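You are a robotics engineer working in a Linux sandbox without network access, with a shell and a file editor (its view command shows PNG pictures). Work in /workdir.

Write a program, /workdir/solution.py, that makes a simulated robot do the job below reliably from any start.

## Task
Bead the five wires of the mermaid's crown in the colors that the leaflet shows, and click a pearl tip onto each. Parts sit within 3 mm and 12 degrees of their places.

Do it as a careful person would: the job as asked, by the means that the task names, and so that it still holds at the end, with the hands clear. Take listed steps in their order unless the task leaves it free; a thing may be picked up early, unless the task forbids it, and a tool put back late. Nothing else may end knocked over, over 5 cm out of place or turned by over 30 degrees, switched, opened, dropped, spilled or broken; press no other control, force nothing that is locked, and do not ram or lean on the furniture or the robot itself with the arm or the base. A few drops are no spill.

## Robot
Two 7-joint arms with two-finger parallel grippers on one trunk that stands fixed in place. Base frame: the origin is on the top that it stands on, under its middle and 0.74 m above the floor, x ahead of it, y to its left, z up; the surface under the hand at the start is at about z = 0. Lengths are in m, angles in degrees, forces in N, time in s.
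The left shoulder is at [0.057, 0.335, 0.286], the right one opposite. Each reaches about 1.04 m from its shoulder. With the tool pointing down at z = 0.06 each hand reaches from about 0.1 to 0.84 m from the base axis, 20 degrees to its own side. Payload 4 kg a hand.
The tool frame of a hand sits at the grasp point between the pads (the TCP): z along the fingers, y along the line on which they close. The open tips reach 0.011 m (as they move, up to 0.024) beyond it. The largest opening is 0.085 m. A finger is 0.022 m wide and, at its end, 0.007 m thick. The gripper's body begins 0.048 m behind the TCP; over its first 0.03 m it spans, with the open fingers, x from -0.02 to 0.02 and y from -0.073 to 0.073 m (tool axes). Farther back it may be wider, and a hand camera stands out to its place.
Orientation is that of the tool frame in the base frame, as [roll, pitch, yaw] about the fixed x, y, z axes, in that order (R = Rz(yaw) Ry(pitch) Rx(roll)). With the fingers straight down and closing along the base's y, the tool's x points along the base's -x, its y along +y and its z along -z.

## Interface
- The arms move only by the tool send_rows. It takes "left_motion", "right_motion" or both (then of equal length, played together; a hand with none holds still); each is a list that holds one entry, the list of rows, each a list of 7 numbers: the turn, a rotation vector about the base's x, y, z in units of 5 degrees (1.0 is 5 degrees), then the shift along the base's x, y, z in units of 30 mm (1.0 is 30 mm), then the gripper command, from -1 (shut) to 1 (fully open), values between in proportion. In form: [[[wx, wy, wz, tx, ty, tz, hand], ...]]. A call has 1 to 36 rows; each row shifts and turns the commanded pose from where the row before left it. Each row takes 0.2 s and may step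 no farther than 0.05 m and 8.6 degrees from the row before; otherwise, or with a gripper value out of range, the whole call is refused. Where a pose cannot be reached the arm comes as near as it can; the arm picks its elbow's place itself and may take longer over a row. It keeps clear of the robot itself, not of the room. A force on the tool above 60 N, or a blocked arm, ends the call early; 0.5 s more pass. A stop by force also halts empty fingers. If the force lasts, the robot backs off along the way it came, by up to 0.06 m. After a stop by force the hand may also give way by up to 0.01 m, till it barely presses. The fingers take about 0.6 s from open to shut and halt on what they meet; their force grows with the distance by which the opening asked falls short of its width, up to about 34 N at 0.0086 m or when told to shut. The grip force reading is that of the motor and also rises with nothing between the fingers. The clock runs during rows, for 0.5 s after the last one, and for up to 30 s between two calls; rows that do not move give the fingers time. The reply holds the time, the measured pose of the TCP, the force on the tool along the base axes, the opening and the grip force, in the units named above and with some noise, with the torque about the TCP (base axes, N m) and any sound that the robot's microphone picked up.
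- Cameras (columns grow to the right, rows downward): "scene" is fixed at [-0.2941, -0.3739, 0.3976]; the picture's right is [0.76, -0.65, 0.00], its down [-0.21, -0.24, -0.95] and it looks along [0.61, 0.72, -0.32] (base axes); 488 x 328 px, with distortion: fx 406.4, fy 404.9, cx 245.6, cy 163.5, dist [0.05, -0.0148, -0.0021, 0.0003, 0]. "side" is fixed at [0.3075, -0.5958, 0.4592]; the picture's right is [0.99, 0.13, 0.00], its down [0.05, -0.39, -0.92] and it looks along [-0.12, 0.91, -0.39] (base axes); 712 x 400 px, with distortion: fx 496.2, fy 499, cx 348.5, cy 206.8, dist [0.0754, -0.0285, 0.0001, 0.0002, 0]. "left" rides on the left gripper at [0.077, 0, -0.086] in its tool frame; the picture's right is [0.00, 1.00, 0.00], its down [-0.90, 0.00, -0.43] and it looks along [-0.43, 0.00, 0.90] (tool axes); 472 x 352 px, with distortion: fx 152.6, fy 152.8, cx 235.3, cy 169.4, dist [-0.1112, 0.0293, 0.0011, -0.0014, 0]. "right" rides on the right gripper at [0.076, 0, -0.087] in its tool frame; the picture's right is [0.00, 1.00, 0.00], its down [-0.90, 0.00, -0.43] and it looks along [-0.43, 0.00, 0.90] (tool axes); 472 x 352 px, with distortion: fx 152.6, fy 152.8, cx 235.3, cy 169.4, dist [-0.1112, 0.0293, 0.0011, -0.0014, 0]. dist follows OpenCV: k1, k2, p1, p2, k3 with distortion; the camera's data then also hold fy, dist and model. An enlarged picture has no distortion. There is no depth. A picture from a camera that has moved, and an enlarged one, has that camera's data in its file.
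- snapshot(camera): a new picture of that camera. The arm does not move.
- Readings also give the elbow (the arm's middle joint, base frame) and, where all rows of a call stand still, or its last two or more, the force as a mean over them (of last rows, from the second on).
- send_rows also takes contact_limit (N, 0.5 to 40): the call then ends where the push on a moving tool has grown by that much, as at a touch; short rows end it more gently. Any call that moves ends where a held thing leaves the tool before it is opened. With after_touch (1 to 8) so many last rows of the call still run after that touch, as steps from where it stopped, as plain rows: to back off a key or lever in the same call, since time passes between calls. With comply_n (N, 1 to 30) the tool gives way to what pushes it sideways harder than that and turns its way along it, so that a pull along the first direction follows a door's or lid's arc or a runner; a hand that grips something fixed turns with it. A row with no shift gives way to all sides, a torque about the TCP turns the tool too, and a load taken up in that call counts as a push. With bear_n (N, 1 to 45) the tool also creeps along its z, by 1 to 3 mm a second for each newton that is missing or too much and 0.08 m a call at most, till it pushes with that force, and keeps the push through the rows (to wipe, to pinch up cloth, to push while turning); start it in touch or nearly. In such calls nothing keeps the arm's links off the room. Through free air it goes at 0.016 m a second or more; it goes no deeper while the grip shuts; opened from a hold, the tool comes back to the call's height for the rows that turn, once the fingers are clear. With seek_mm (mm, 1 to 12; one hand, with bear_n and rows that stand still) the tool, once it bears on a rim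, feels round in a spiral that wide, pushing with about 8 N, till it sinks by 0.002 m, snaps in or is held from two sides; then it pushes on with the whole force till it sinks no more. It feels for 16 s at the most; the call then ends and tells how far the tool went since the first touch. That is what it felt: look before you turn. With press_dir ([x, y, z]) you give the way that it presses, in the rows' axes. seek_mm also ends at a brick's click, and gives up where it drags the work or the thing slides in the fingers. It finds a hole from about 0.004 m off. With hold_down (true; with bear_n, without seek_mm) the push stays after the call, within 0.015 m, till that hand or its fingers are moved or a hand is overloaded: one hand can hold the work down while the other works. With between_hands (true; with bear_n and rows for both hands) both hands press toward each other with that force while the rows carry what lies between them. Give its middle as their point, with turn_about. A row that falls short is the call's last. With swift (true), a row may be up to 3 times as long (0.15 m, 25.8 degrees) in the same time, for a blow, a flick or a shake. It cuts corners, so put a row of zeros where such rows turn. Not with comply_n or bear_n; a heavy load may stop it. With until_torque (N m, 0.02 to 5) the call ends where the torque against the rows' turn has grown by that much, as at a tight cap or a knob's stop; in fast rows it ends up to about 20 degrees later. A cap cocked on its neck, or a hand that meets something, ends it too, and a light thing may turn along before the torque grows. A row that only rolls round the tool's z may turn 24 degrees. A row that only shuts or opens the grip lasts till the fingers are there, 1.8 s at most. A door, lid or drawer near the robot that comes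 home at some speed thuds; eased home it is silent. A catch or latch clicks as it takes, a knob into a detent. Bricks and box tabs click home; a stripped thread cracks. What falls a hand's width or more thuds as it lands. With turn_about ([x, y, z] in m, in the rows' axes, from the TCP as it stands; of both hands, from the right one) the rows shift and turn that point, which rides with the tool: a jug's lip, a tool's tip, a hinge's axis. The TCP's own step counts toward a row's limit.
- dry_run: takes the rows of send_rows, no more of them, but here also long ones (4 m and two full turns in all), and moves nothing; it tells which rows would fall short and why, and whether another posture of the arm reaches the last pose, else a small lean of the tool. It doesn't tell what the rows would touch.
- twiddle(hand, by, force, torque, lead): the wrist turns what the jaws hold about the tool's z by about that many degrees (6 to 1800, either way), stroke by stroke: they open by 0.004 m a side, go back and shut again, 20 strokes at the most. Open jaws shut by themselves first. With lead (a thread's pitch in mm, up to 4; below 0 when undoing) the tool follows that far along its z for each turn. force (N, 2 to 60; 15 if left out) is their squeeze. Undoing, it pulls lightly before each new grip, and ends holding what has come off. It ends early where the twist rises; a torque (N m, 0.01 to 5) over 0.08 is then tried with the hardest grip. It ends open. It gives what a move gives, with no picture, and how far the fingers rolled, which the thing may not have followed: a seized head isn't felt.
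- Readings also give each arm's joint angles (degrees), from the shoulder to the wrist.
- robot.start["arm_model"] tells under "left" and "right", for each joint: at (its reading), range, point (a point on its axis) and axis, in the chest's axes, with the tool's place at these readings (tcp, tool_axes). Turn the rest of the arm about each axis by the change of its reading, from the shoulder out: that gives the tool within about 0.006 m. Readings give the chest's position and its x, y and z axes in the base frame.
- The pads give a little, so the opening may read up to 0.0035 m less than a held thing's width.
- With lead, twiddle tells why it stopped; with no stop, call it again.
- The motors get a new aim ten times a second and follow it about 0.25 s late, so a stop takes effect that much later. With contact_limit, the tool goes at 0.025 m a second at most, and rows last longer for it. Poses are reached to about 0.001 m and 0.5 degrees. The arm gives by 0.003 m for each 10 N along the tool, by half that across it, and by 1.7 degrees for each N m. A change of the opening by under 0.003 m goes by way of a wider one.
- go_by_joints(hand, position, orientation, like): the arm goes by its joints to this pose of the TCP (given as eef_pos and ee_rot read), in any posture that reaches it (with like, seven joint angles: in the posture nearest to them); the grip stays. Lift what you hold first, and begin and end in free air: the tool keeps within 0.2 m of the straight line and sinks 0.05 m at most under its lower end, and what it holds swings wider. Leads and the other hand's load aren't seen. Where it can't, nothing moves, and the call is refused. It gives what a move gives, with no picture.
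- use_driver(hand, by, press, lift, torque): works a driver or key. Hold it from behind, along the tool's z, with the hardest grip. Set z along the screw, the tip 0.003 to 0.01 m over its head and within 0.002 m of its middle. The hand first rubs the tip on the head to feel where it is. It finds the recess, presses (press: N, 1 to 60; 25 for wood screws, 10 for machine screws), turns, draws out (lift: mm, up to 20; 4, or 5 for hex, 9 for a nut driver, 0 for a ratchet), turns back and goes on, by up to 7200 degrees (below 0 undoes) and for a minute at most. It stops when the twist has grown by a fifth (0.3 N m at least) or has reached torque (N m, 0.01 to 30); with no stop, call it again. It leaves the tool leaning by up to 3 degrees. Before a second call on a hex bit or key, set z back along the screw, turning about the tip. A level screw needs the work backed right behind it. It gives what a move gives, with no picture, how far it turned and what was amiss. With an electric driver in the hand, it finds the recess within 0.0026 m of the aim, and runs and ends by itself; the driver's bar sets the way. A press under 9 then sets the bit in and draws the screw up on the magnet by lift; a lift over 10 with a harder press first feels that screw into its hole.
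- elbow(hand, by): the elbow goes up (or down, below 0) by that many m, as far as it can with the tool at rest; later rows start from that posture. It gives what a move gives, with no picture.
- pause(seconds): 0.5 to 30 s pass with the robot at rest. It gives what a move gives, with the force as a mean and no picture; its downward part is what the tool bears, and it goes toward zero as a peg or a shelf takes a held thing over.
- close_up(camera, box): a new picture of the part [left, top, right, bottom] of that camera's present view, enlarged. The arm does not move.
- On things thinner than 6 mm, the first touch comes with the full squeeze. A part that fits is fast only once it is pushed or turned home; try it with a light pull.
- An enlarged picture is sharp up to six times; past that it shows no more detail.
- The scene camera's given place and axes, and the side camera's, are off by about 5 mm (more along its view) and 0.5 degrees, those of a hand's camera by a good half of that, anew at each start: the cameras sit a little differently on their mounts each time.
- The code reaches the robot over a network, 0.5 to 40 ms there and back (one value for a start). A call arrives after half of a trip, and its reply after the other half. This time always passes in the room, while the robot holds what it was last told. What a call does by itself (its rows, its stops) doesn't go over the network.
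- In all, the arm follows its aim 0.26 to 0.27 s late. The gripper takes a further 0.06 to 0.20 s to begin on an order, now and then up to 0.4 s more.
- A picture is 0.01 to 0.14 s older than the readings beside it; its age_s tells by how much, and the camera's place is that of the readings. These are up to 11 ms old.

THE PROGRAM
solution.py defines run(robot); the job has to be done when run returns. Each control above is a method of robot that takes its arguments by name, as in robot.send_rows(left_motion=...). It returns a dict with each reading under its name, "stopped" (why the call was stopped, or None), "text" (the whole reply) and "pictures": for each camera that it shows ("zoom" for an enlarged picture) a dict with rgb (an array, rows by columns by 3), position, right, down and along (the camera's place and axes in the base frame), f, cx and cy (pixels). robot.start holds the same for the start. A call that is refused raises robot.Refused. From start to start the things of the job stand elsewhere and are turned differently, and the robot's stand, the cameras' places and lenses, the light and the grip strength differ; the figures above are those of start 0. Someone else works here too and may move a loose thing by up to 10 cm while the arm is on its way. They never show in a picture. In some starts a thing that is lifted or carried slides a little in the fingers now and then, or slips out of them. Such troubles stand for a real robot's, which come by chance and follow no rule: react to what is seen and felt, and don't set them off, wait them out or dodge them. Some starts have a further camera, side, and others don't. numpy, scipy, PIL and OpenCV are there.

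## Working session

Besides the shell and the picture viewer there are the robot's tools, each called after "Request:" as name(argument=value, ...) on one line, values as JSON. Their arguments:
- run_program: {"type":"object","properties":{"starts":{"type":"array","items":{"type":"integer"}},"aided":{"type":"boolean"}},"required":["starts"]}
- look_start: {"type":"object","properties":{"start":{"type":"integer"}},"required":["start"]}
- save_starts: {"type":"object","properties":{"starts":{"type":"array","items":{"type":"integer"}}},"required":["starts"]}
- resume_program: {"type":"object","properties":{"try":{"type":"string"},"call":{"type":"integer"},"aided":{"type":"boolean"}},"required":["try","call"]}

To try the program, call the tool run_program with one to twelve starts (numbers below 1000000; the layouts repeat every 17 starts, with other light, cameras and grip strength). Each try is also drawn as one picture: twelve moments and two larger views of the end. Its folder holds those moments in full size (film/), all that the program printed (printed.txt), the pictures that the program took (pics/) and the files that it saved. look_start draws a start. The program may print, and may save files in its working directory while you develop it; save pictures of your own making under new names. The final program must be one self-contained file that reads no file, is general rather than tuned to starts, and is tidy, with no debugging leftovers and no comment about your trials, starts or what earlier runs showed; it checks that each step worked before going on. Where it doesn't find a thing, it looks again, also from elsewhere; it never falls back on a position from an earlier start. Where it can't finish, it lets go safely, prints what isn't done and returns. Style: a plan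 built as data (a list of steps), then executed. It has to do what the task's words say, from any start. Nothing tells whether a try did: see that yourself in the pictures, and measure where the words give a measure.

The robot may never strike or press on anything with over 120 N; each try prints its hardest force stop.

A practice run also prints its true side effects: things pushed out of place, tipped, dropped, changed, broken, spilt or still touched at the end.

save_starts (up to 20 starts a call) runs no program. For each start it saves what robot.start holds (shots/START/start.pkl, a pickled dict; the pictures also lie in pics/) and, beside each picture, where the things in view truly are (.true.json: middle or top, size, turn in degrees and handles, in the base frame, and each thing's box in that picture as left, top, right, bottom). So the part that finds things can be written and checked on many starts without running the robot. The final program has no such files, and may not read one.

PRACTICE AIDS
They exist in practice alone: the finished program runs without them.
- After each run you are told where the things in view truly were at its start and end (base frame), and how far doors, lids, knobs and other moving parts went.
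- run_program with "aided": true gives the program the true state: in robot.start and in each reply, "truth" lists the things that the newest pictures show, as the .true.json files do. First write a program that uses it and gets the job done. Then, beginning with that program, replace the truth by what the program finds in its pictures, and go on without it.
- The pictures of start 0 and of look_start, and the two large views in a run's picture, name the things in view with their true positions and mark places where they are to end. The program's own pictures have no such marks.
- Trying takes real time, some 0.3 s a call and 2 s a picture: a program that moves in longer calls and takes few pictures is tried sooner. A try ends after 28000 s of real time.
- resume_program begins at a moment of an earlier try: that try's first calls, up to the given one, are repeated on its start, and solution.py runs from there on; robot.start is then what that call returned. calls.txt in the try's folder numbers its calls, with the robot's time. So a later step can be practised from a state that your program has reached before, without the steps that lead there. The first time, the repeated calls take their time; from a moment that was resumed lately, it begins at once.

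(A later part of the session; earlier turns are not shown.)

```bash
cd /workdir; ls; wc -l src/*.py; cat src/a_head.py src/b_vision.py
```

```text
core.py
dev.py
dl.py
e1.py
e2.py
ed.py
eng0.py
fitcrown.py
fitparts.py
lib0.py
m2.py
mk.sh
mkdev.sh
mont.py
montage.py
pics
replay.py
runs
shots
solution.py
spy.py
src
src_v1
start0
t1.py
t2.py
t3.py
t4.py
t5.py
t6.py
t7.py
t_a.py
t_dbg.py
t_det.py
t_det2.py
t_held.py
t_leaf.py
t_leaf2.py
t_lf.py
t_pe.py
t_pe2.py
t_plan.py
t_plan2.py
truth.py
v
  122 src/a_head.py
  161 src/b_vision.py
   97 src/c_crown.py
  268 src/d_things.py
  275 src/e_arm.py
  205 src/f_room.py
  201 src/g_plan.py
  358 src/h_job.py
   60 src/i_run.py
 1747 total
"""Bead the mermaid's crown as its leaflet shows and click a pearl tip onto each wire.

Everything is measured with the hand cameras, by fitting the outlines of known shapes to
enlarged pictures.  Lengths are in metres and angles in degrees.
"""
from contextlib import suppress
from dataclasses import dataclass, replace
from functools import lru_cache, partial
from heapq import heapify, heappop, heappush, merge
from itertools import chain, islice, product
from math import atan2, cos, degrees, hypot, radians, sin
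from typing import NamedTuple

import cv2
import numpy as np
from scipy.spatial.transform import Rotation

cv2.setNumThreads(1)
MM = 1e-3
UP = np.array([0.0, 0.0, 1.0])


# ---------------------------------------------------------------- geometry

def turn(vector):
    """Rotation matrix of a rotation vector given in degrees."""
    return cv2.Rodrigues(np.radians(np.asarray(vector, float)))[0]


def heading(angle):
    """Level unit vectors that point at the given angles."""
    angle = np.radians(angle)
    return np.stack([np.cos(angle), np.sin(angle), np.zeros_like(angle)], -1)


def bearing(vector):
    return degrees(atan2(vector[1], vector[0]))


def wrap(angle):
    return (angle + 180) % 360 - 180


def unit(vector):
    return vector / np.linalg.norm(vector, axis=-1, keepdims=True)


def apart(a, b):
    """Level distance between two points."""
    return hypot(a[0] - b[0], a[1] - b[1])


def lattice(*values):
    """All combinations of the given coordinate values, one to a row."""
    return np.stack(np.meshgrid(*values, indexing="ij"), -1).reshape(-1, len(values))


def span(reach, step):
    return np.arange(-round(reach / step), round(reach / step) + 1) * step


class Frame(NamedTuple):
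    """A place and three axes (the columns of a matrix)."""
    origin: np.ndarray
    axes: np.ndarray

    def outer(self, points):
        return self.origin + np.asarray(points) @ self.axes.T

    def inner(self, points):
        return (np.asarray(points) - self.origin) @ self.axes

    def carry(self, other):
        return Frame(self.outer(other.origin), self.axes @ other.axes)

    def relative(self, other):
        return Frame(self.inner(other.origin), self.axes.T @ other.axes)

    def nudged(self, change):
        """Shifted along its own axes, tilted about its x and y, then spun about its z."""
        tilt, spin = turn([change[3], change[4], 0]), turn([0, 0, change[5]])
        return self.carry(Frame(np.asarray(change[:3]), tilt @ spin))


class Pose(NamedTuple):
    """A pose of the tool.  Its camera stands towards yaw; a pitch points the fingers that way."""
    x: float
    y: float
    z: float
    yaw: float
    pitch: float

    @property
    def tcp(self):
        return np.array(self[:3])

    @property
    def frame(self):
        return Frame(self.tcp, tool_axes(self.yaw, self.pitch))

    def shifted(self, by):
        return Pose(*(self.tcp + by), self.yaw, self.pitch)

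    def raised(self, by):
        return self._replace(z=self.z + by)

    def remoteness(self, other):
        """A length that tells how much movement lies between two poses."""
        angle = hypot(wrap(self.yaw - other.yaw), self.pitch - other.pitch)
        return hypot(apart(self, other), self.z - other.z) + 2 * MM * angle

    @staticmethod
    def placing(tool_point, point, yaw, pitch):
        """The pose that brings a point of the tool frame to a point of the room."""
        return Pose(*(point - tool_axes(yaw, pitch) @ tool_point), yaw, pitch)


@lru_cache(maxsize=4096)
def tool_axes(yaw, pitch):
    c, s, level, rise = cos(radians(yaw)), sin(radians(yaw)), cos(radians(pitch)), sin(radians(pitch))
    return np.array([[c * level, s, c * rise], [s * level, -c, s * rise], [rise, 0, -level]])


# ---------------------------------------------------------------- pictures and outline fitting

def camera_frame(picture):
    axes = np.column_stack([picture[name] for name in ("right", "down", "along")])
    return Frame(np.array(picture["position"], float), Rotation.from_matrix(axes).as_matrix())


class View:
    """A picture with the place of its camera, and its edges."""

    def __init__(self, picture, camera=None):
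        self.rgb = np.asarray(picture["rgb"])
        self.camera = camera or camera_frame(picture)
        self.focal = np.array([picture["f"], picture.get("fy", picture["f"])])
        self.middle = np.array([picture["cx"], picture["cy"]])
        self.bend = picture.get("dist", (0.0, 0.0))[:2]
        colour = self.rgb.astype(np.float32)
        light = cv2.blur(cv2.blur(colour.mean(2), (61, 61)), (61, 61))
        self.even = cv2.GaussianBlur(colour, (0, 0), 0.9) / (light[..., None] + 25)
        down, right = np.gradient(self.even - cv2.GaussianBlur(self.even, (0, 0), 2.0), axis=(0, 1))
        xx, yy, xy = (cv2.GaussianBlur(t.sum(2), (0, 0), 1.0)
                      for t in (right * right, down * down, right * down))
        self.grain = np.dstack([xx - yy, 2 * xy]) / (xx + yy + 0.018 ** 2)[..., None]
        self.open = np.pad(np.ones(np.array(light.shape) - 6, np.float32), 3)

    def project(self, points, camera=None):
        seen = (camera or self.camera).inner(points)
        flat = np.clip(seen[..., :2] / np.maximum(seen[..., 2:], 1e-3), -2.5, 2.5)
        if any(self.bend):
            spread = (flat ** 2).sum(-1, keepdims=True)
            flat = flat * np.maximum(1 + self.bend[0] * spread + self.bend[1] * spread ** 2, 0.5)
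        return flat * self.focal + self.middle

    def point_at(self, pixel, height):
        """Where the ray through a pixel of an enlarged picture meets a level plane."""
        ray = self.camera.axes @ np.append((pixel - self.middle) / self.focal, 1)
        return self.camera.origin + ray * (height - self.camera.origin[2]) / ray[2]

    def shows(self, pixels, margin=3):
        size = np.array(self.rgb.shape[1::-1])
        return ((pixels > margin) & (pixels < size - 1 - margin)).all(-1)

    @staticmethod
    def sample(image, pixels):
        return cv2.remap(image, pixels.astype(np.float32), None, cv2.INTER_LINEAR)

    def cover(self, balls):
        """Disregard what lies behind some balls (x, y, z, radius)."""
        sizes = self.focal[0] * balls[:, 3] / self.camera.inner(balls[:, :3])[:, 2]
        for (column, row), size in zip(self.project(balls[:, :3]), sizes):
            cv2.circle(self.open, (int(column), int(row)), int(size) + 3, 0, -1)
        self.grain *= self.open[..., None]

    def levelled(self, height, cell):
        """The same picture as if taken straight down, with square cells on a level plane."""
        corners = lattice(*([0, size] for size in self.rgb.shape[1::-1]))
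        plan = np.array([self.point_at(corner, height) - self.camera.origin for corner in corners])
        low, high = np.clip(plan.min(0), -0.5, 0.5), np.clip(plan.max(0), -0.5, 0.5)
        xs, ys = np.meshgrid(np.arange(low[0], high[0], cell), np.arange(high[1], low[1], -cell))
        pixels = self.project(self.camera.origin + np.dstack([xs, ys, np.full_like(xs, low[2])]))
        rgb = cv2.remap(self.rgb, pixels.astype(np.float32), None, cv2.INTER_LINEAR,
                        borderMode=cv2.BORDER_REPLICATE)
        picture = dict(rgb=rgb, f=-low[2] / cell, cx=-low[0] / cell, cy=high[1] / cell)
        return View(picture, Frame(self.camera.origin, tool_axes(0, 0))), self.shows(pixels)

    def normals(self, points, tangents):
        along = self.project(points + 0.1 * MM * unit(tangents)) - self.project(points)
        return unit(along[:, ::-1] * [1, -1] + 1e-12)

    def agreement(self, points, tangents, shifts):
        """For each shift of an outline, how well the picture's edges run along it (-1 to 1)."""
        x, y = self.normals(points, tangents).T
        wanted = np.column_stack([x * x - y * y, 2 * x * y])
        blocks = np.array_split(shifts, 1 + len(shifts) * len(points) // 100000)
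        return np.concatenate([
            (self.sample(self.grain, self.project(points + block[:, None])) * wanted).sum(2).mean(1)
            for block in blocks])

    def edges(self, pixels, normals, reach):
        """The edge nearest to each pixel along its normal, and how clear that edge is."""
        steps = np.arange(-reach - 1, reach + 1.01, 0.5)
        line = self.sample(self.even, pixels[:, None] + normals[:, None] * steps[:, None])
        slope, steps = np.linalg.norm(line[:, 2:] - line[:, :-2], axis=2), steps[2:-2]
        before, here, after = slope[:, :-2], slope[:, 1:-1], slope[:, 2:]
        peaks = (here >= after) & (here > before)
        best = np.argmax(peaks * np.sqrt(here) * np.exp(-(steps / reach) ** 2), 1)
        a, b, c = (side[np.arange(len(best)), best] for side in (before, here, after))
        offset = steps[best] + 0.25 * np.clip((a - c) / np.minimum(a - 2 * b + c, -1e-9), -1, 1)
        clear = peaks.any(1) * self.sample(self.open, pixels[None])[0] * b ** 2 / (b ** 2 + 0.02 ** 2)
        return pixels + normals * offset[:, None], clear


class Fit(NamedTuple):
    frame: Frame
    score: float
    mount_change: np.ndarray


def scan(views, outline, frame, shifts):
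    """The shift of a shape that suits the views best, and how well it does."""
    total = 0
    for view in views:
        points, tangents = outline(frame.inner(view.camera.origin))
        total = total + view.agreement(frame.outer(points), tangents @ frame.axes.T, shifts)
    return shifts[np.argmax(total)], total.max() / len(views)


def fit(views, outline, frame, leeway, reaches, shifts=None):
    """Draw a shape's outline onto the edges in the views, starting from a frame.

    The leeway tells how far the shape (six numbers) and the camera's mount (six more, if
    given) may be off.  Shifts, one for each view, tell where to begin the search in it.
    """
    leeway = np.pad(np.asarray(leeway, float), (0, 12 - len(leeway)))
    free = np.eye(12)[leeway > 0] * leeway
    change = np.zeros(len(free))

    def drawn(view, points, change):
        values = change @ free
        return view.project(frame.nudged(values[:6]).outer(points), view.camera.nudged(values[6:]))

    def misses(marks, change):
        return np.concatenate([((drawn(view, points, change) - found) * normals).sum(1)
                               for view, points, normals, found, _ in marks])

    for reach in reaches:
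        marks, now = [], frame.nudged((change @ free)[:6])
        for index, view in enumerate(views):
            points, tangents = outline(now.inner(view.camera.origin))
            normals = view.normals(now.outer(points), tangents @ now.axes.T)
            if shifts is None:
                found, clear = view.edges(drawn(view, points, change), normals, reach)
            else:
                found, clear = view.project(now.outer(points) + shifts[index]), np.ones(len(points))
            marks.append((view, points, normals, found, clear))
        clear = np.concatenate([mark[4] for mark in marks])
        miss = misses(marks, change)
        slopes = np.column_stack([(misses(marks, change + step) - miss) / 1e-3
                                  for step in 1e-3 * np.eye(len(change))])
        step, doubt = np.zeros(len(change)), (0.3 + 0.2 * reach if shifts is None else 1e3)
        for _ in range(6):
            weighted = slopes.T * clear / (1 + ((miss + slopes @ step) / doubt) ** 2) ** 2
            step = -np.linalg.solve(weighted @ slopes + np.eye(len(step)), weighted @ miss + change)
        change, shifts = change + step, None
    score = np.mean(clear * np.exp(-misses(marks, change) ** 2))
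    return Fit(frame.nudged((change @ free)[:6]), float(score), (change @ free)[6:])


def ring(radius, height, angles):
    """Points and tangents on a level circle."""
    return radius * heading(angles) + height * UP, heading(angles + 90)


def line(start, end, count):
    return np.linspace(start, end, count), np.tile(np.subtract(end, start), (count, 1))


def joined(pieces):
    return tuple(np.vstack(column) for column in zip(*pieces))
```

```bash
cd /workdir; cat src/c_crown.py src/d_things.py
```

```text
# ---------------------------------------------------------------- the crown
# Its frame lies in the middle of the band, level with the wires' collars, x to the middle wire.

COLLAR_HEIGHT, COLLAR_RADIUS = 40 * MM, 5.65 * MM
BAND_TOP, BAND_INSIDE, BAND_OUTSIDE = -2.2 * MM, 49.65 * MM, 52.35 * MM
STAND_RADIUS, STAND_HEIGHT, CUSHION_HEIGHT = 67.5 * MM, 20 * MM, 35 * MM
BRACKETS = np.array([[0, 79, 0], [0, -79, 0]]) * MM
WIRE_FEET = 51.05 * MM * heading(38.0 * np.arange(-2, 3))
WIRE_LENGTHS = np.array([22, 48, 56, 48, 22]) * MM
WIRE_RADIUS, WIRE_END = 1.33 * MM, 8 * MM


def wire_outline(eye, length, stack):
    """A wire that stands at the origin: its collar or its topmost part, and what is bare of it."""
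    away, covered = bearing(-eye), sum(kind.height for kind in stack)
    if stack:
        middle = (covered - stack[-1].height / 2) * UP
        points, tangents = stack[-1].outline(eye - middle)
        pieces = [(points[:64:3] + middle, tangents[:64:3])]
    else:
        pieces = [ring(COLLAR_RADIUS, 0, away + np.r_[-100:-25:10, 30:101:10])]
    if covered < length:
        end, across = (length - MM) * UP, heading(away + 90)
        axes = np.array([across, unit(np.cross(end - eye, across)), UP])
        points, tangents = ring(WIRE_RADIUS, 0, np.arange(15, 170, 25.0))
        pieces.append((end + points @ axes, tangents @ axes))
        if hypot(*eye[:2]) > 0.15 * (eye[2] - length):
            pieces += [line(side + (covered + 3 * MM) * UP, side + end, int((length - covered) / (2 * MM)))
                       for side in (WIRE_RADIUS * across, -WIRE_RADIUS * across)]
    return joined(pieces)


def crown_outline(eye, stacks=((),) * len(WIRE_FEET)):
    pieces = []
    for foot, length, stack in zip(WIRE_FEET, WIRE_LENGTHS, stacks):
        points, tangents = wire_outline(eye - foot, length, stack)
        pieces.append((points + foot, tangents))
    angles = np.arange(0, 360, 3.0)
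    points = BAND_INSIDE * heading(angles)
    bare = np.linalg.norm(points[:, None] - WIRE_FEET, axis=2).min(1) > 9 * MM
    facing = ((eye - points) * heading(angles)).sum(1)
    pieces.append(ring(BAND_INSIDE, BAND_TOP, angles[bare & (facing > 5 * MM)]))
    pieces.append(ring(BAND_OUTSIDE, BAND_TOP, angles[bare & (facing < -5 * MM)]))
    return joined(pieces)


def spot_crown(views):
    """Roughly where a warm-coloured ring lies round a dark velvet middle, or None."""
    cell = 4 * MM
    xs, ys = np.arange(0.0, 0.7, cell), np.arange(-0.7, 0.7, cell)
    plane = lattice(xs, ys, [0.025]).reshape(len(xs), len(ys), 3)
    across, along = np.meshgrid(span(0.07, cell), span(0.07, cell))
    radius = np.hypot(across, along)
    masks = [radius < 0.03] + [(radius > 0.048) & (radius < 0.064) & (a * across > 0) & (b * along > 0)
                               for a, b in product((-1, 1), repeat=2)]
    total = 0
    for view in views:
        red, _, blue = cv2.split(view.sample(view.rgb.astype(np.float32), view.project(plane)))
        warmth = (red - blue) / (red + blue + 10)
        middle, *quarters = (cv2.filter2D(warmth, -1, mask / mask.sum()) for mask in masks)
        total = total + np.maximum(np.sort(quarters, axis=0)[:2].mean(0) - middle, 0) ** 2
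    best = np.unravel_index(np.argmax(total), total.shape)
    return plane[best] if total[best] > 0.2 ** 2 else None


def measure_crown(views, near):
    """Fit the crown and the error of the camera's mount to views from several sides."""
    start = np.array([near[0], near[1], COLLAR_HEIGHT])
    coarse, fine = (lattice(span(reach, step), span(reach, step), [0.0])
                    for reach, step in ((20 * MM, 1.5 * MM), (8 * MM, 0.75 * MM)))
    band = Frame(start, np.eye(3))
    middles = [start + scan([view], lambda eye: ring(51 * MM, BAND_TOP, np.arange(0, 360, 5.0)),
                            band, coarse)[0] for view in views]
    nearby = lattice(span(2 * MM, MM), span(2 * MM, MM), [0.0])
    yaw = max(np.arange(0, 360, 2.0), key=lambda yaw: sum(
        scan([view], crown_outline, Frame(middle, turn([0, 0, yaw])), nearby)[1]
        for view, middle in zip(views[:3], middles)))
    frame = Frame(np.median(middles, axis=0), turn([0, 0, yaw]))
    shifts = [scan([view], crown_outline, frame, fine)[0] for view in views]
    leeway = [0.01, 0.01, MM, 0, 0, 3] + [3 * MM] * 3 + [0.4] * 3
    return fit(views, crown_outline, frame, leeway, (6, 5, 4, 3, 2, 2), shifts)


def track_crown(view, crown, stacks):
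    """The crown as it stands now, for it can turn and has some play on its stand; None if unclear."""
    outline = partial(crown_outline, stacks=stacks)
    shifts = lattice(span(1.5 * MM, 0.5 * MM), span(1.5 * MM, 0.5 * MM), [0.0])
    trials = []
    for yaw in span(24, 0.75):
        axes = crown.axes @ turn([0, 0, yaw])
        shift, score = scan([view], outline, Frame(crown.origin, axes), shifts)
        trials.append((score - 0.001 * abs(yaw), Frame(crown.origin + shift, axes)))
    found = fit([view], outline, max(trials, key=lambda trial: trial[0])[1], [MM, MM, 0, 0, 0, 1], (3, 2, 2))
    points = found.frame.outer(outline(found.frame.inner(view.camera.origin))[0])
    shown = view.sample(view.open, view.project(points)[None]).mean()
    return found.frame if shown > 0.15 and found.score > 0.4 * shown else None

# ---------------------------------------------------------------- beads and pearl tips
# A part's frame lies in its middle, with z along its hole and towards a tip's point.

class Kind:
    """A sort of part.

    Ink is the saturation above which the leaflet draws it as new rather than faded.  Its
    shape is given as rings of (radius, height) in mm.
    """

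    def __init__(self, name, hue, ink, facets, rings, two_ended=True):
        self.name, self.hue, self.ink, self.facets, self.two_ended = name, hue, ink, facets, two_ended
        rings = np.array(rings + [(r, -z) for r, z in rings if two_ended]) * MM
        self.corners = np.vstack([ring(r, z, np.arange(facets) * 360 / facets)[0] for r, z in rings])
        self.radius, self.height = rings[:, 0].max(), np.ptp(rings[:, 1])

    def outline(self, eye):
        towards = unit(eye)
        across = unit(np.cross(towards, np.eye(3)[np.argmin(abs(towards))]))
        rays = self.corners - eye
        flat = rays @ np.column_stack([across, np.cross(towards, across)]) / (rays @ towards)[:, None]
        order = cv2.convexHull(flat.astype(np.float32), returnPoints=False)[:, 0]
        order = np.append(order, order[0])
        length = np.append(0, np.cumsum(np.linalg.norm(np.diff(flat[order], axis=0), axis=1)))
        marks, hull = (np.arange(64) + 0.5) / 64 * length[-1], self.corners[order]
        pieces = [(np.column_stack([np.interp(marks, length, column) for column in hull.T]),
                   np.diff(hull, axis=0)[np.searchsorted(length, marks) - 1])]
        if towards[2] < -0.5 or (towards[2] > 0.5 and self.two_ended):
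            mouth = np.sign(towards[2]) * (self.height / 2 - 0.6 * MM)
            pieces.append(ring(2.3 * MM, mouth, np.arange(0, 360, 30.0)))
        return joined(pieces)

    def spins(self):
        """The turns about its hole that are worth telling apart."""
        return (0, 180 / self.facets) if self.facets < 20 else (0,)


BEADS = [Kind("purple bead", 263, 0.35, 8, [(5, 7), (7.5, 4.05)]),
         Kind("teal bead", 189, 0.43, 32, [(5.85, 8), (7.3, 5.5), (7.95, 3), (8, 0.5)]),
         Kind("yellow bead", 45, 0.47, 12, [(6.8, 5), (9, 4.05)]),
         Kind("pink bead", 325, 0.3, 32, [(4.5, 6), (5.95, 5.2), (6.9, 4), (7, 2)]),
         Kind("green bead", 115, 0.42, 32, [(4.5, 6), (5.95, 5.2), (6.9, 4), (7, 2)])]
PEARL_TIP = Kind("pearl tip", None, None, 32, [(5, -9), (6.6, -7), (6.85, -4), (6.9, -1), (6.2, 2),
                                         (5.05, 5), (2.5, 7.6), (0.4, 9)], two_ended=False)
PART_LEVEL = 8 * MM


@dataclass(eq=False)
class Part:
    """A part in the room or in the tool's frame, and how well its outline was seen there."""
    kind: Kind
    frame: Frame
    score: float = 1.0

    @property
    def middle(self):
        return self.frame.origin

    @property
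    def axis(self):
        return self.frame.axes[:, 2]

    @property
    def tilt(self):
        rise = abs(self.axis[2]) if self.kind.two_ended else self.axis[2]
        return np.degrees(np.arccos(np.clip(rise, -1, 1)))

    def extent(self, direction):
        """How far it reaches from its middle in a direction."""
        return float(np.max(self.kind.corners @ (self.frame.axes.T @ direction)))

    def carried_by(self, tool):
        return replace(self, frame=tool.carry(self.frame))

    def relative_to(self, tool):
        return replace(self, frame=tool.relative(self.frame))


def hue_and_depth(rgb, white):
    """Hue in degrees and saturation from 0 to 1, once the camera's colour cast is taken out."""
    hsv = cv2.cvtColor((rgb / white).astype(np.float32).reshape(-1, 1, 3), cv2.COLOR_RGB2HSV)
    return hsv[:, 0, 0].reshape(rgb.shape[:-1]), hsv[:, 0, 1].reshape(rgb.shape[:-1])


def white_of(view):
    pixels = view.rgb.reshape(-1, 3).astype(float)
    return np.median(pixels[pixels.sum(1) >= np.percentile(pixels.sum(1), 70)], axis=0)


def kind_by_colour(view, middle, white):
    """The sort of part that has the colour seen round a point, or None."""
    spots = middle + lattice(span(4 * MM, MM), span(4 * MM, MM), [0.0]) @ view.camera.axes.T
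    colours = view.sample(view.rgb, view.project(spots)[None])[0] / white
    deepest = np.argsort(np.ptp(colours, axis=1))[len(colours) // 2:]
    hue, depth = hue_and_depth(colours[deepest].mean(0), 1.0)
    if depth < 0.22:
        return PEARL_TIP if colours.mean() > 0.3 else None
    return next((kind for kind in BEADS if abs(wrap(hue - kind.hue)) < 17), None)


def settle_part(views, guess, shifts, leeway):
    """Fit a part to the views, after trying the given shifts of the guess."""
    kind = guess.kind
    pixel = np.linalg.norm(guess.middle - views[0].camera.origin) / views[0].focal[0]
    middle = guess.middle + scan(views, kind.outline, guess.frame, shifts)[0]
    fits = (fit(views, kind.outline, Frame(middle, guess.frame.axes @ turn([0, 0, spin])), leeway,
                np.array([1.0, 0.75, 0.6, 0.5]) * max(2.5, 0.9 * MM / pixel))
            for spin in kind.spins())
    best = max(fits, key=lambda found: found.score)
    return Part(kind, best.frame, best.score)


def measure_part(views, guess):
    """The place and attitude of a loose part, from close views out of different directions."""
    kind, leeway = guess.kind, [2 * MM, 2 * MM, 2 * MM, 8, 8, 10]
    wide = lattice(span(9 * MM, 0.75 * MM), span(9 * MM, 0.75 * MM), span(7.5 * MM, 1.5 * MM))
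    near = lattice(span(3 * MM, 0.75 * MM), span(3 * MM, 0.75 * MM), span(3 * MM, 1.5 * MM))
    upright = settle_part(views, Part(kind, Frame(guess.middle, np.eye(3))), wide, leeway)
    attitudes = [turn(tilt * heading(way)) for tilt, step in ((25, 60), (90, 20))
                 for way in range(0, 180 if tilt == 90 and kind.two_ended else 360, step)]
    others = [settle_part(views, Part(kind, Frame(upright.middle, axes)), near, leeway)
              for axes in attitudes]
    best = max([upright] + others, key=lambda part: part.score + 0.04 * (part.tilt < 8))
    return replace(best, frame=Frame(best.middle, np.eye(3))) if best.tilt < 8 else best


def measure_held(view, tool, held):
    """How a part sits between the fingers, given in the tool's frame like the guess.

    One view tells little of its distance, so a slide is believed only where it shows clearly.
    """
    shifts = lattice(span(9 * MM, 0.5 * MM), span(MM, 0.5 * MM), [0.0]) @ tool.axes.T

    def trial(slide, lean):
        moved = Frame(held.middle + slide * UP, turn([0, lean, 0]) @ held.frame.axes)
        found = settle_part([view], Part(held.kind, tool.carry(moved)), shifts,
                            [0.1 * MM] * 3 + [2, 2, 10]).relative_to(tool)
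        change = np.linalg.norm(found.middle - held.middle)
        return found.score - 0.012 * change / MM - 0.003 * abs(lean), change, found

    _, change, steady = trial(0, 0)
    if steady.score > 0.4 and change < 1.5 * MM:
        return steady
    trials = [trial(*move) for move in product(span(7.5 * MM, 1.5 * MM), span(36, 9))]
    return max(trials, key=lambda entry: entry[0])[2]


def stands_alone(view, part, white):
    """False for a round detail of something larger that has the part's colour."""
    if part.kind is PEARL_TIP:
        return True
    around = part.middle + ring(part.kind.radius + 5 * MM, 0, np.arange(0, 360, 10.0))[0]
    hue, depth = hue_and_depth(view.sample(view.rgb, view.project(around)[None])[0], white)
    return np.mean((abs(wrap(hue - part.kind.hue)) < 20) & (depth > 0.3)) < 0.15


def spot_parts(view, white, floor, in_sight):
    """The parts on a level floor, seen from above.  in_sight tells which points lie open to view."""
    cell = 0.7 * MM
    plan, shown = view.levelled(floor + PART_LEVEL, cell)
    across, down = np.meshgrid(span(11 * MM, cell), span(11 * MM, cell))
    weight = np.exp(-((np.hypot(across, down) - 7.5 * MM) / (1.2 * MM)) ** 2)
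    twice = 2 * np.arctan2(down, across)
    roundness = sum(cv2.filter2D(plan.grain[..., index], -1, weight * wave(twice) / weight.sum())
                    for index, wave in enumerate((np.cos, np.sin)))
    inside = cv2.erode(shown.astype(np.uint8), np.ones((25, 25)), borderValue=0) > 0
    peaks = (roundness == cv2.dilate(roundness, np.ones((21, 21)))) & (roundness > 0.27) & inside
    shifts = lattice(span(5 * MM, cell), span(5 * MM, cell), [0.0])
    parts = []
    for row, column in np.argwhere(peaks):
        middle = plan.point_at(np.array([column, row]), floor + PART_LEVEL)
        kind = kind_by_colour(view, middle, white)
        if kind and in_sight(middle):
            part = settle_part([view], Part(kind, Frame(middle, np.eye(3))), shifts, [2 * MM, 2 * MM])
            part.score = (part.score + roundness[row, column]) / 2
            if (part.score > 0.39 and kind_by_colour(view, part.middle, white) is kind
                    and (floor or stands_alone(view, part, white))):
                parts.append(part)
    return parts


def surface_at(view, points, white):
    """For points on the table: whether something coloured shows there, and whether it is bare."""
    pixels = view.project(points)[None]
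    colour = view.sample(cv2.medianBlur(view.rgb, 7), pixels)[0]
    coloured = (hue_and_depth(colour, white)[1] > 0.35) & ((colour / white).max(1) > 0.25)
    edges = cv2.dilate(cv2.blur(np.linalg.norm(view.grain, axis=2), (7, 7)), np.ones((17, 17)))
    return coloured, ~coloured & (view.sample(edges, pixels)[0] < 0.3)


# ---------------------------------------------------------------- the leaflet and the wall
# The leaflet's frame lies in the middle of its lower edge, x to its right and y up the page.

PAGE_HALF, PAGE_HEIGHT, PAGE_SLOPE = 0.212, 0.303, 60.0
PANEL, PANEL_CORNER = np.array([0.1015, 0.1313]), np.array([-0.203, 0.0084])
BEAD_PANELS = [(1, 1), (2, 1), (3, 1), (0, 0)]


def leaflet_outline(_eye):
    left, bottom = PANEL_CORNER
    top = bottom + 2 * PANEL[1]
    uprights = [(x, 0, PAGE_HEIGHT) for x in (-PAGE_HALF, PAGE_HALF)]
    uprights += [(left + k * PANEL[0], bottom, top) for k in range(5)]
    return joined([line((x, low, 0), (x, high, 0), 14) for x, low, high in uprights]
                  + [line((left, y, 0), (-left, y, 0), 20)
                     for y in (0, bottom + PANEL[1], top, PAGE_HEIGHT)])


def find_leaflet(view, crown):
    """The leaflet that leans behind the crown."""
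    def leaning(yaw, origin):
        return Frame(origin, turn([0, 0, yaw - 90]) @ turn([PAGE_SLOPE, 0, 0]))

    start = np.array([crown[0] + 0.18, crown[1], 2 * MM])
    shifts = lattice(span(0.09, 4 * MM), span(0.16, 4 * MM), [0.0])
    trials = {yaw: scan([view], leaflet_outline, leaning(yaw, start), shifts) for yaw in span(24, 1.5)}
    yaw = max(trials, key=lambda yaw: trials[yaw][1])
    return refine_leaflet([view], leaning(yaw, start + trials[yaw][0]))


def refine_leaflet(views, leaflet):
    shifts = lattice(span(9 * MM, MM), span(12 * MM, MM), span(3 * MM, 1.5 * MM))
    start = Frame(leaflet.origin + scan(views, leaflet_outline, leaflet, shifts)[0], leaflet.axes)
    return fit(views, leaflet_outline, start, [5 * MM] * 3 + [1.0] * 3, (4, 3, 2, 2))


def panel_points(leaflet, panel, step):
    """The points of a panel's drawing, below its list of parts, as rows of an upright picture."""
    across, up = np.meshgrid(np.arange(0, PANEL[0], step), np.arange(0.1, 0.01, -step))
    corner = PANEL_CORNER + PANEL * panel
    return leaflet.outer(np.dstack([corner[0] + across, corner[1] + up, np.zeros_like(up)]))


def new_beads(view, leaflet, panel):
    """The beads that a panel draws in full colour, as (distance from its left edge, kind)."""
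    step = 0.5 * MM
    drawing = view.sample(view.rgb, view.project(panel_points(leaflet, panel, step)))
    hue, depth = hue_and_depth(drawing, np.percentile(drawing, 75, axis=(0, 1)))
    beads = []
    for kind in BEADS:
        inked = ((abs(wrap(hue - kind.hue)) < 20) & (depth > kind.ink)).astype(np.uint8)
        solid = cv2.morphologyEx(inked, cv2.MORPH_OPEN, np.ones((9, 9), np.uint8))
        _, _, sizes, middles = cv2.connectedComponentsWithStats(solid)
        beads += [(middle[0] * step, kind) for size, middle in zip(sizes[1:], middles[1:])
                  if size[cv2.CC_STAT_AREA] * step ** 2 > (6 * MM) ** 2]
    return sorted(beads, key=lambda bead: bead[0])


def read_pattern(layers):
    """(wire, kind) in the leaflet's order, or None if the beads read do not fill the wires."""
    columns = np.array([place for place, _ in layers[0]])
    if len(columns) != len(WIRE_FEET):
        return None
    pattern = [(int(np.argmin(abs(columns - place))), kind) for layer in layers for place, kind in layer]
    heights = [sum(kind.height for on, kind in pattern if on == wire) for wire in range(len(columns))]
    return pattern if np.all(abs(WIRE_LENGTHS - WIRE_END - heights) < 3 * MM) else None


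def find_wall(view, crown):
    """The long straight edge where the table ends on the left, as a frame with y into the wall."""
    start = np.array([crown[0], crown[1], 0.0])
    shifts = lattice([0.0], np.arange(0.35, 0.8, 3 * MM), [0.0])
    trials = {yaw: scan([view], lambda _eye: line((-0.25, 0, 0), (0.3, 0, 0), 60),
                        Frame(start, turn([0, 0, yaw])), shifts) for yaw in span(20, 0.5)}
    yaw = max(trials, key=lambda yaw: trials[yaw][1])
    return Frame(start + trials[yaw][0], turn([0, 0, yaw])) if trials[yaw][1] > 0.5 else None
```

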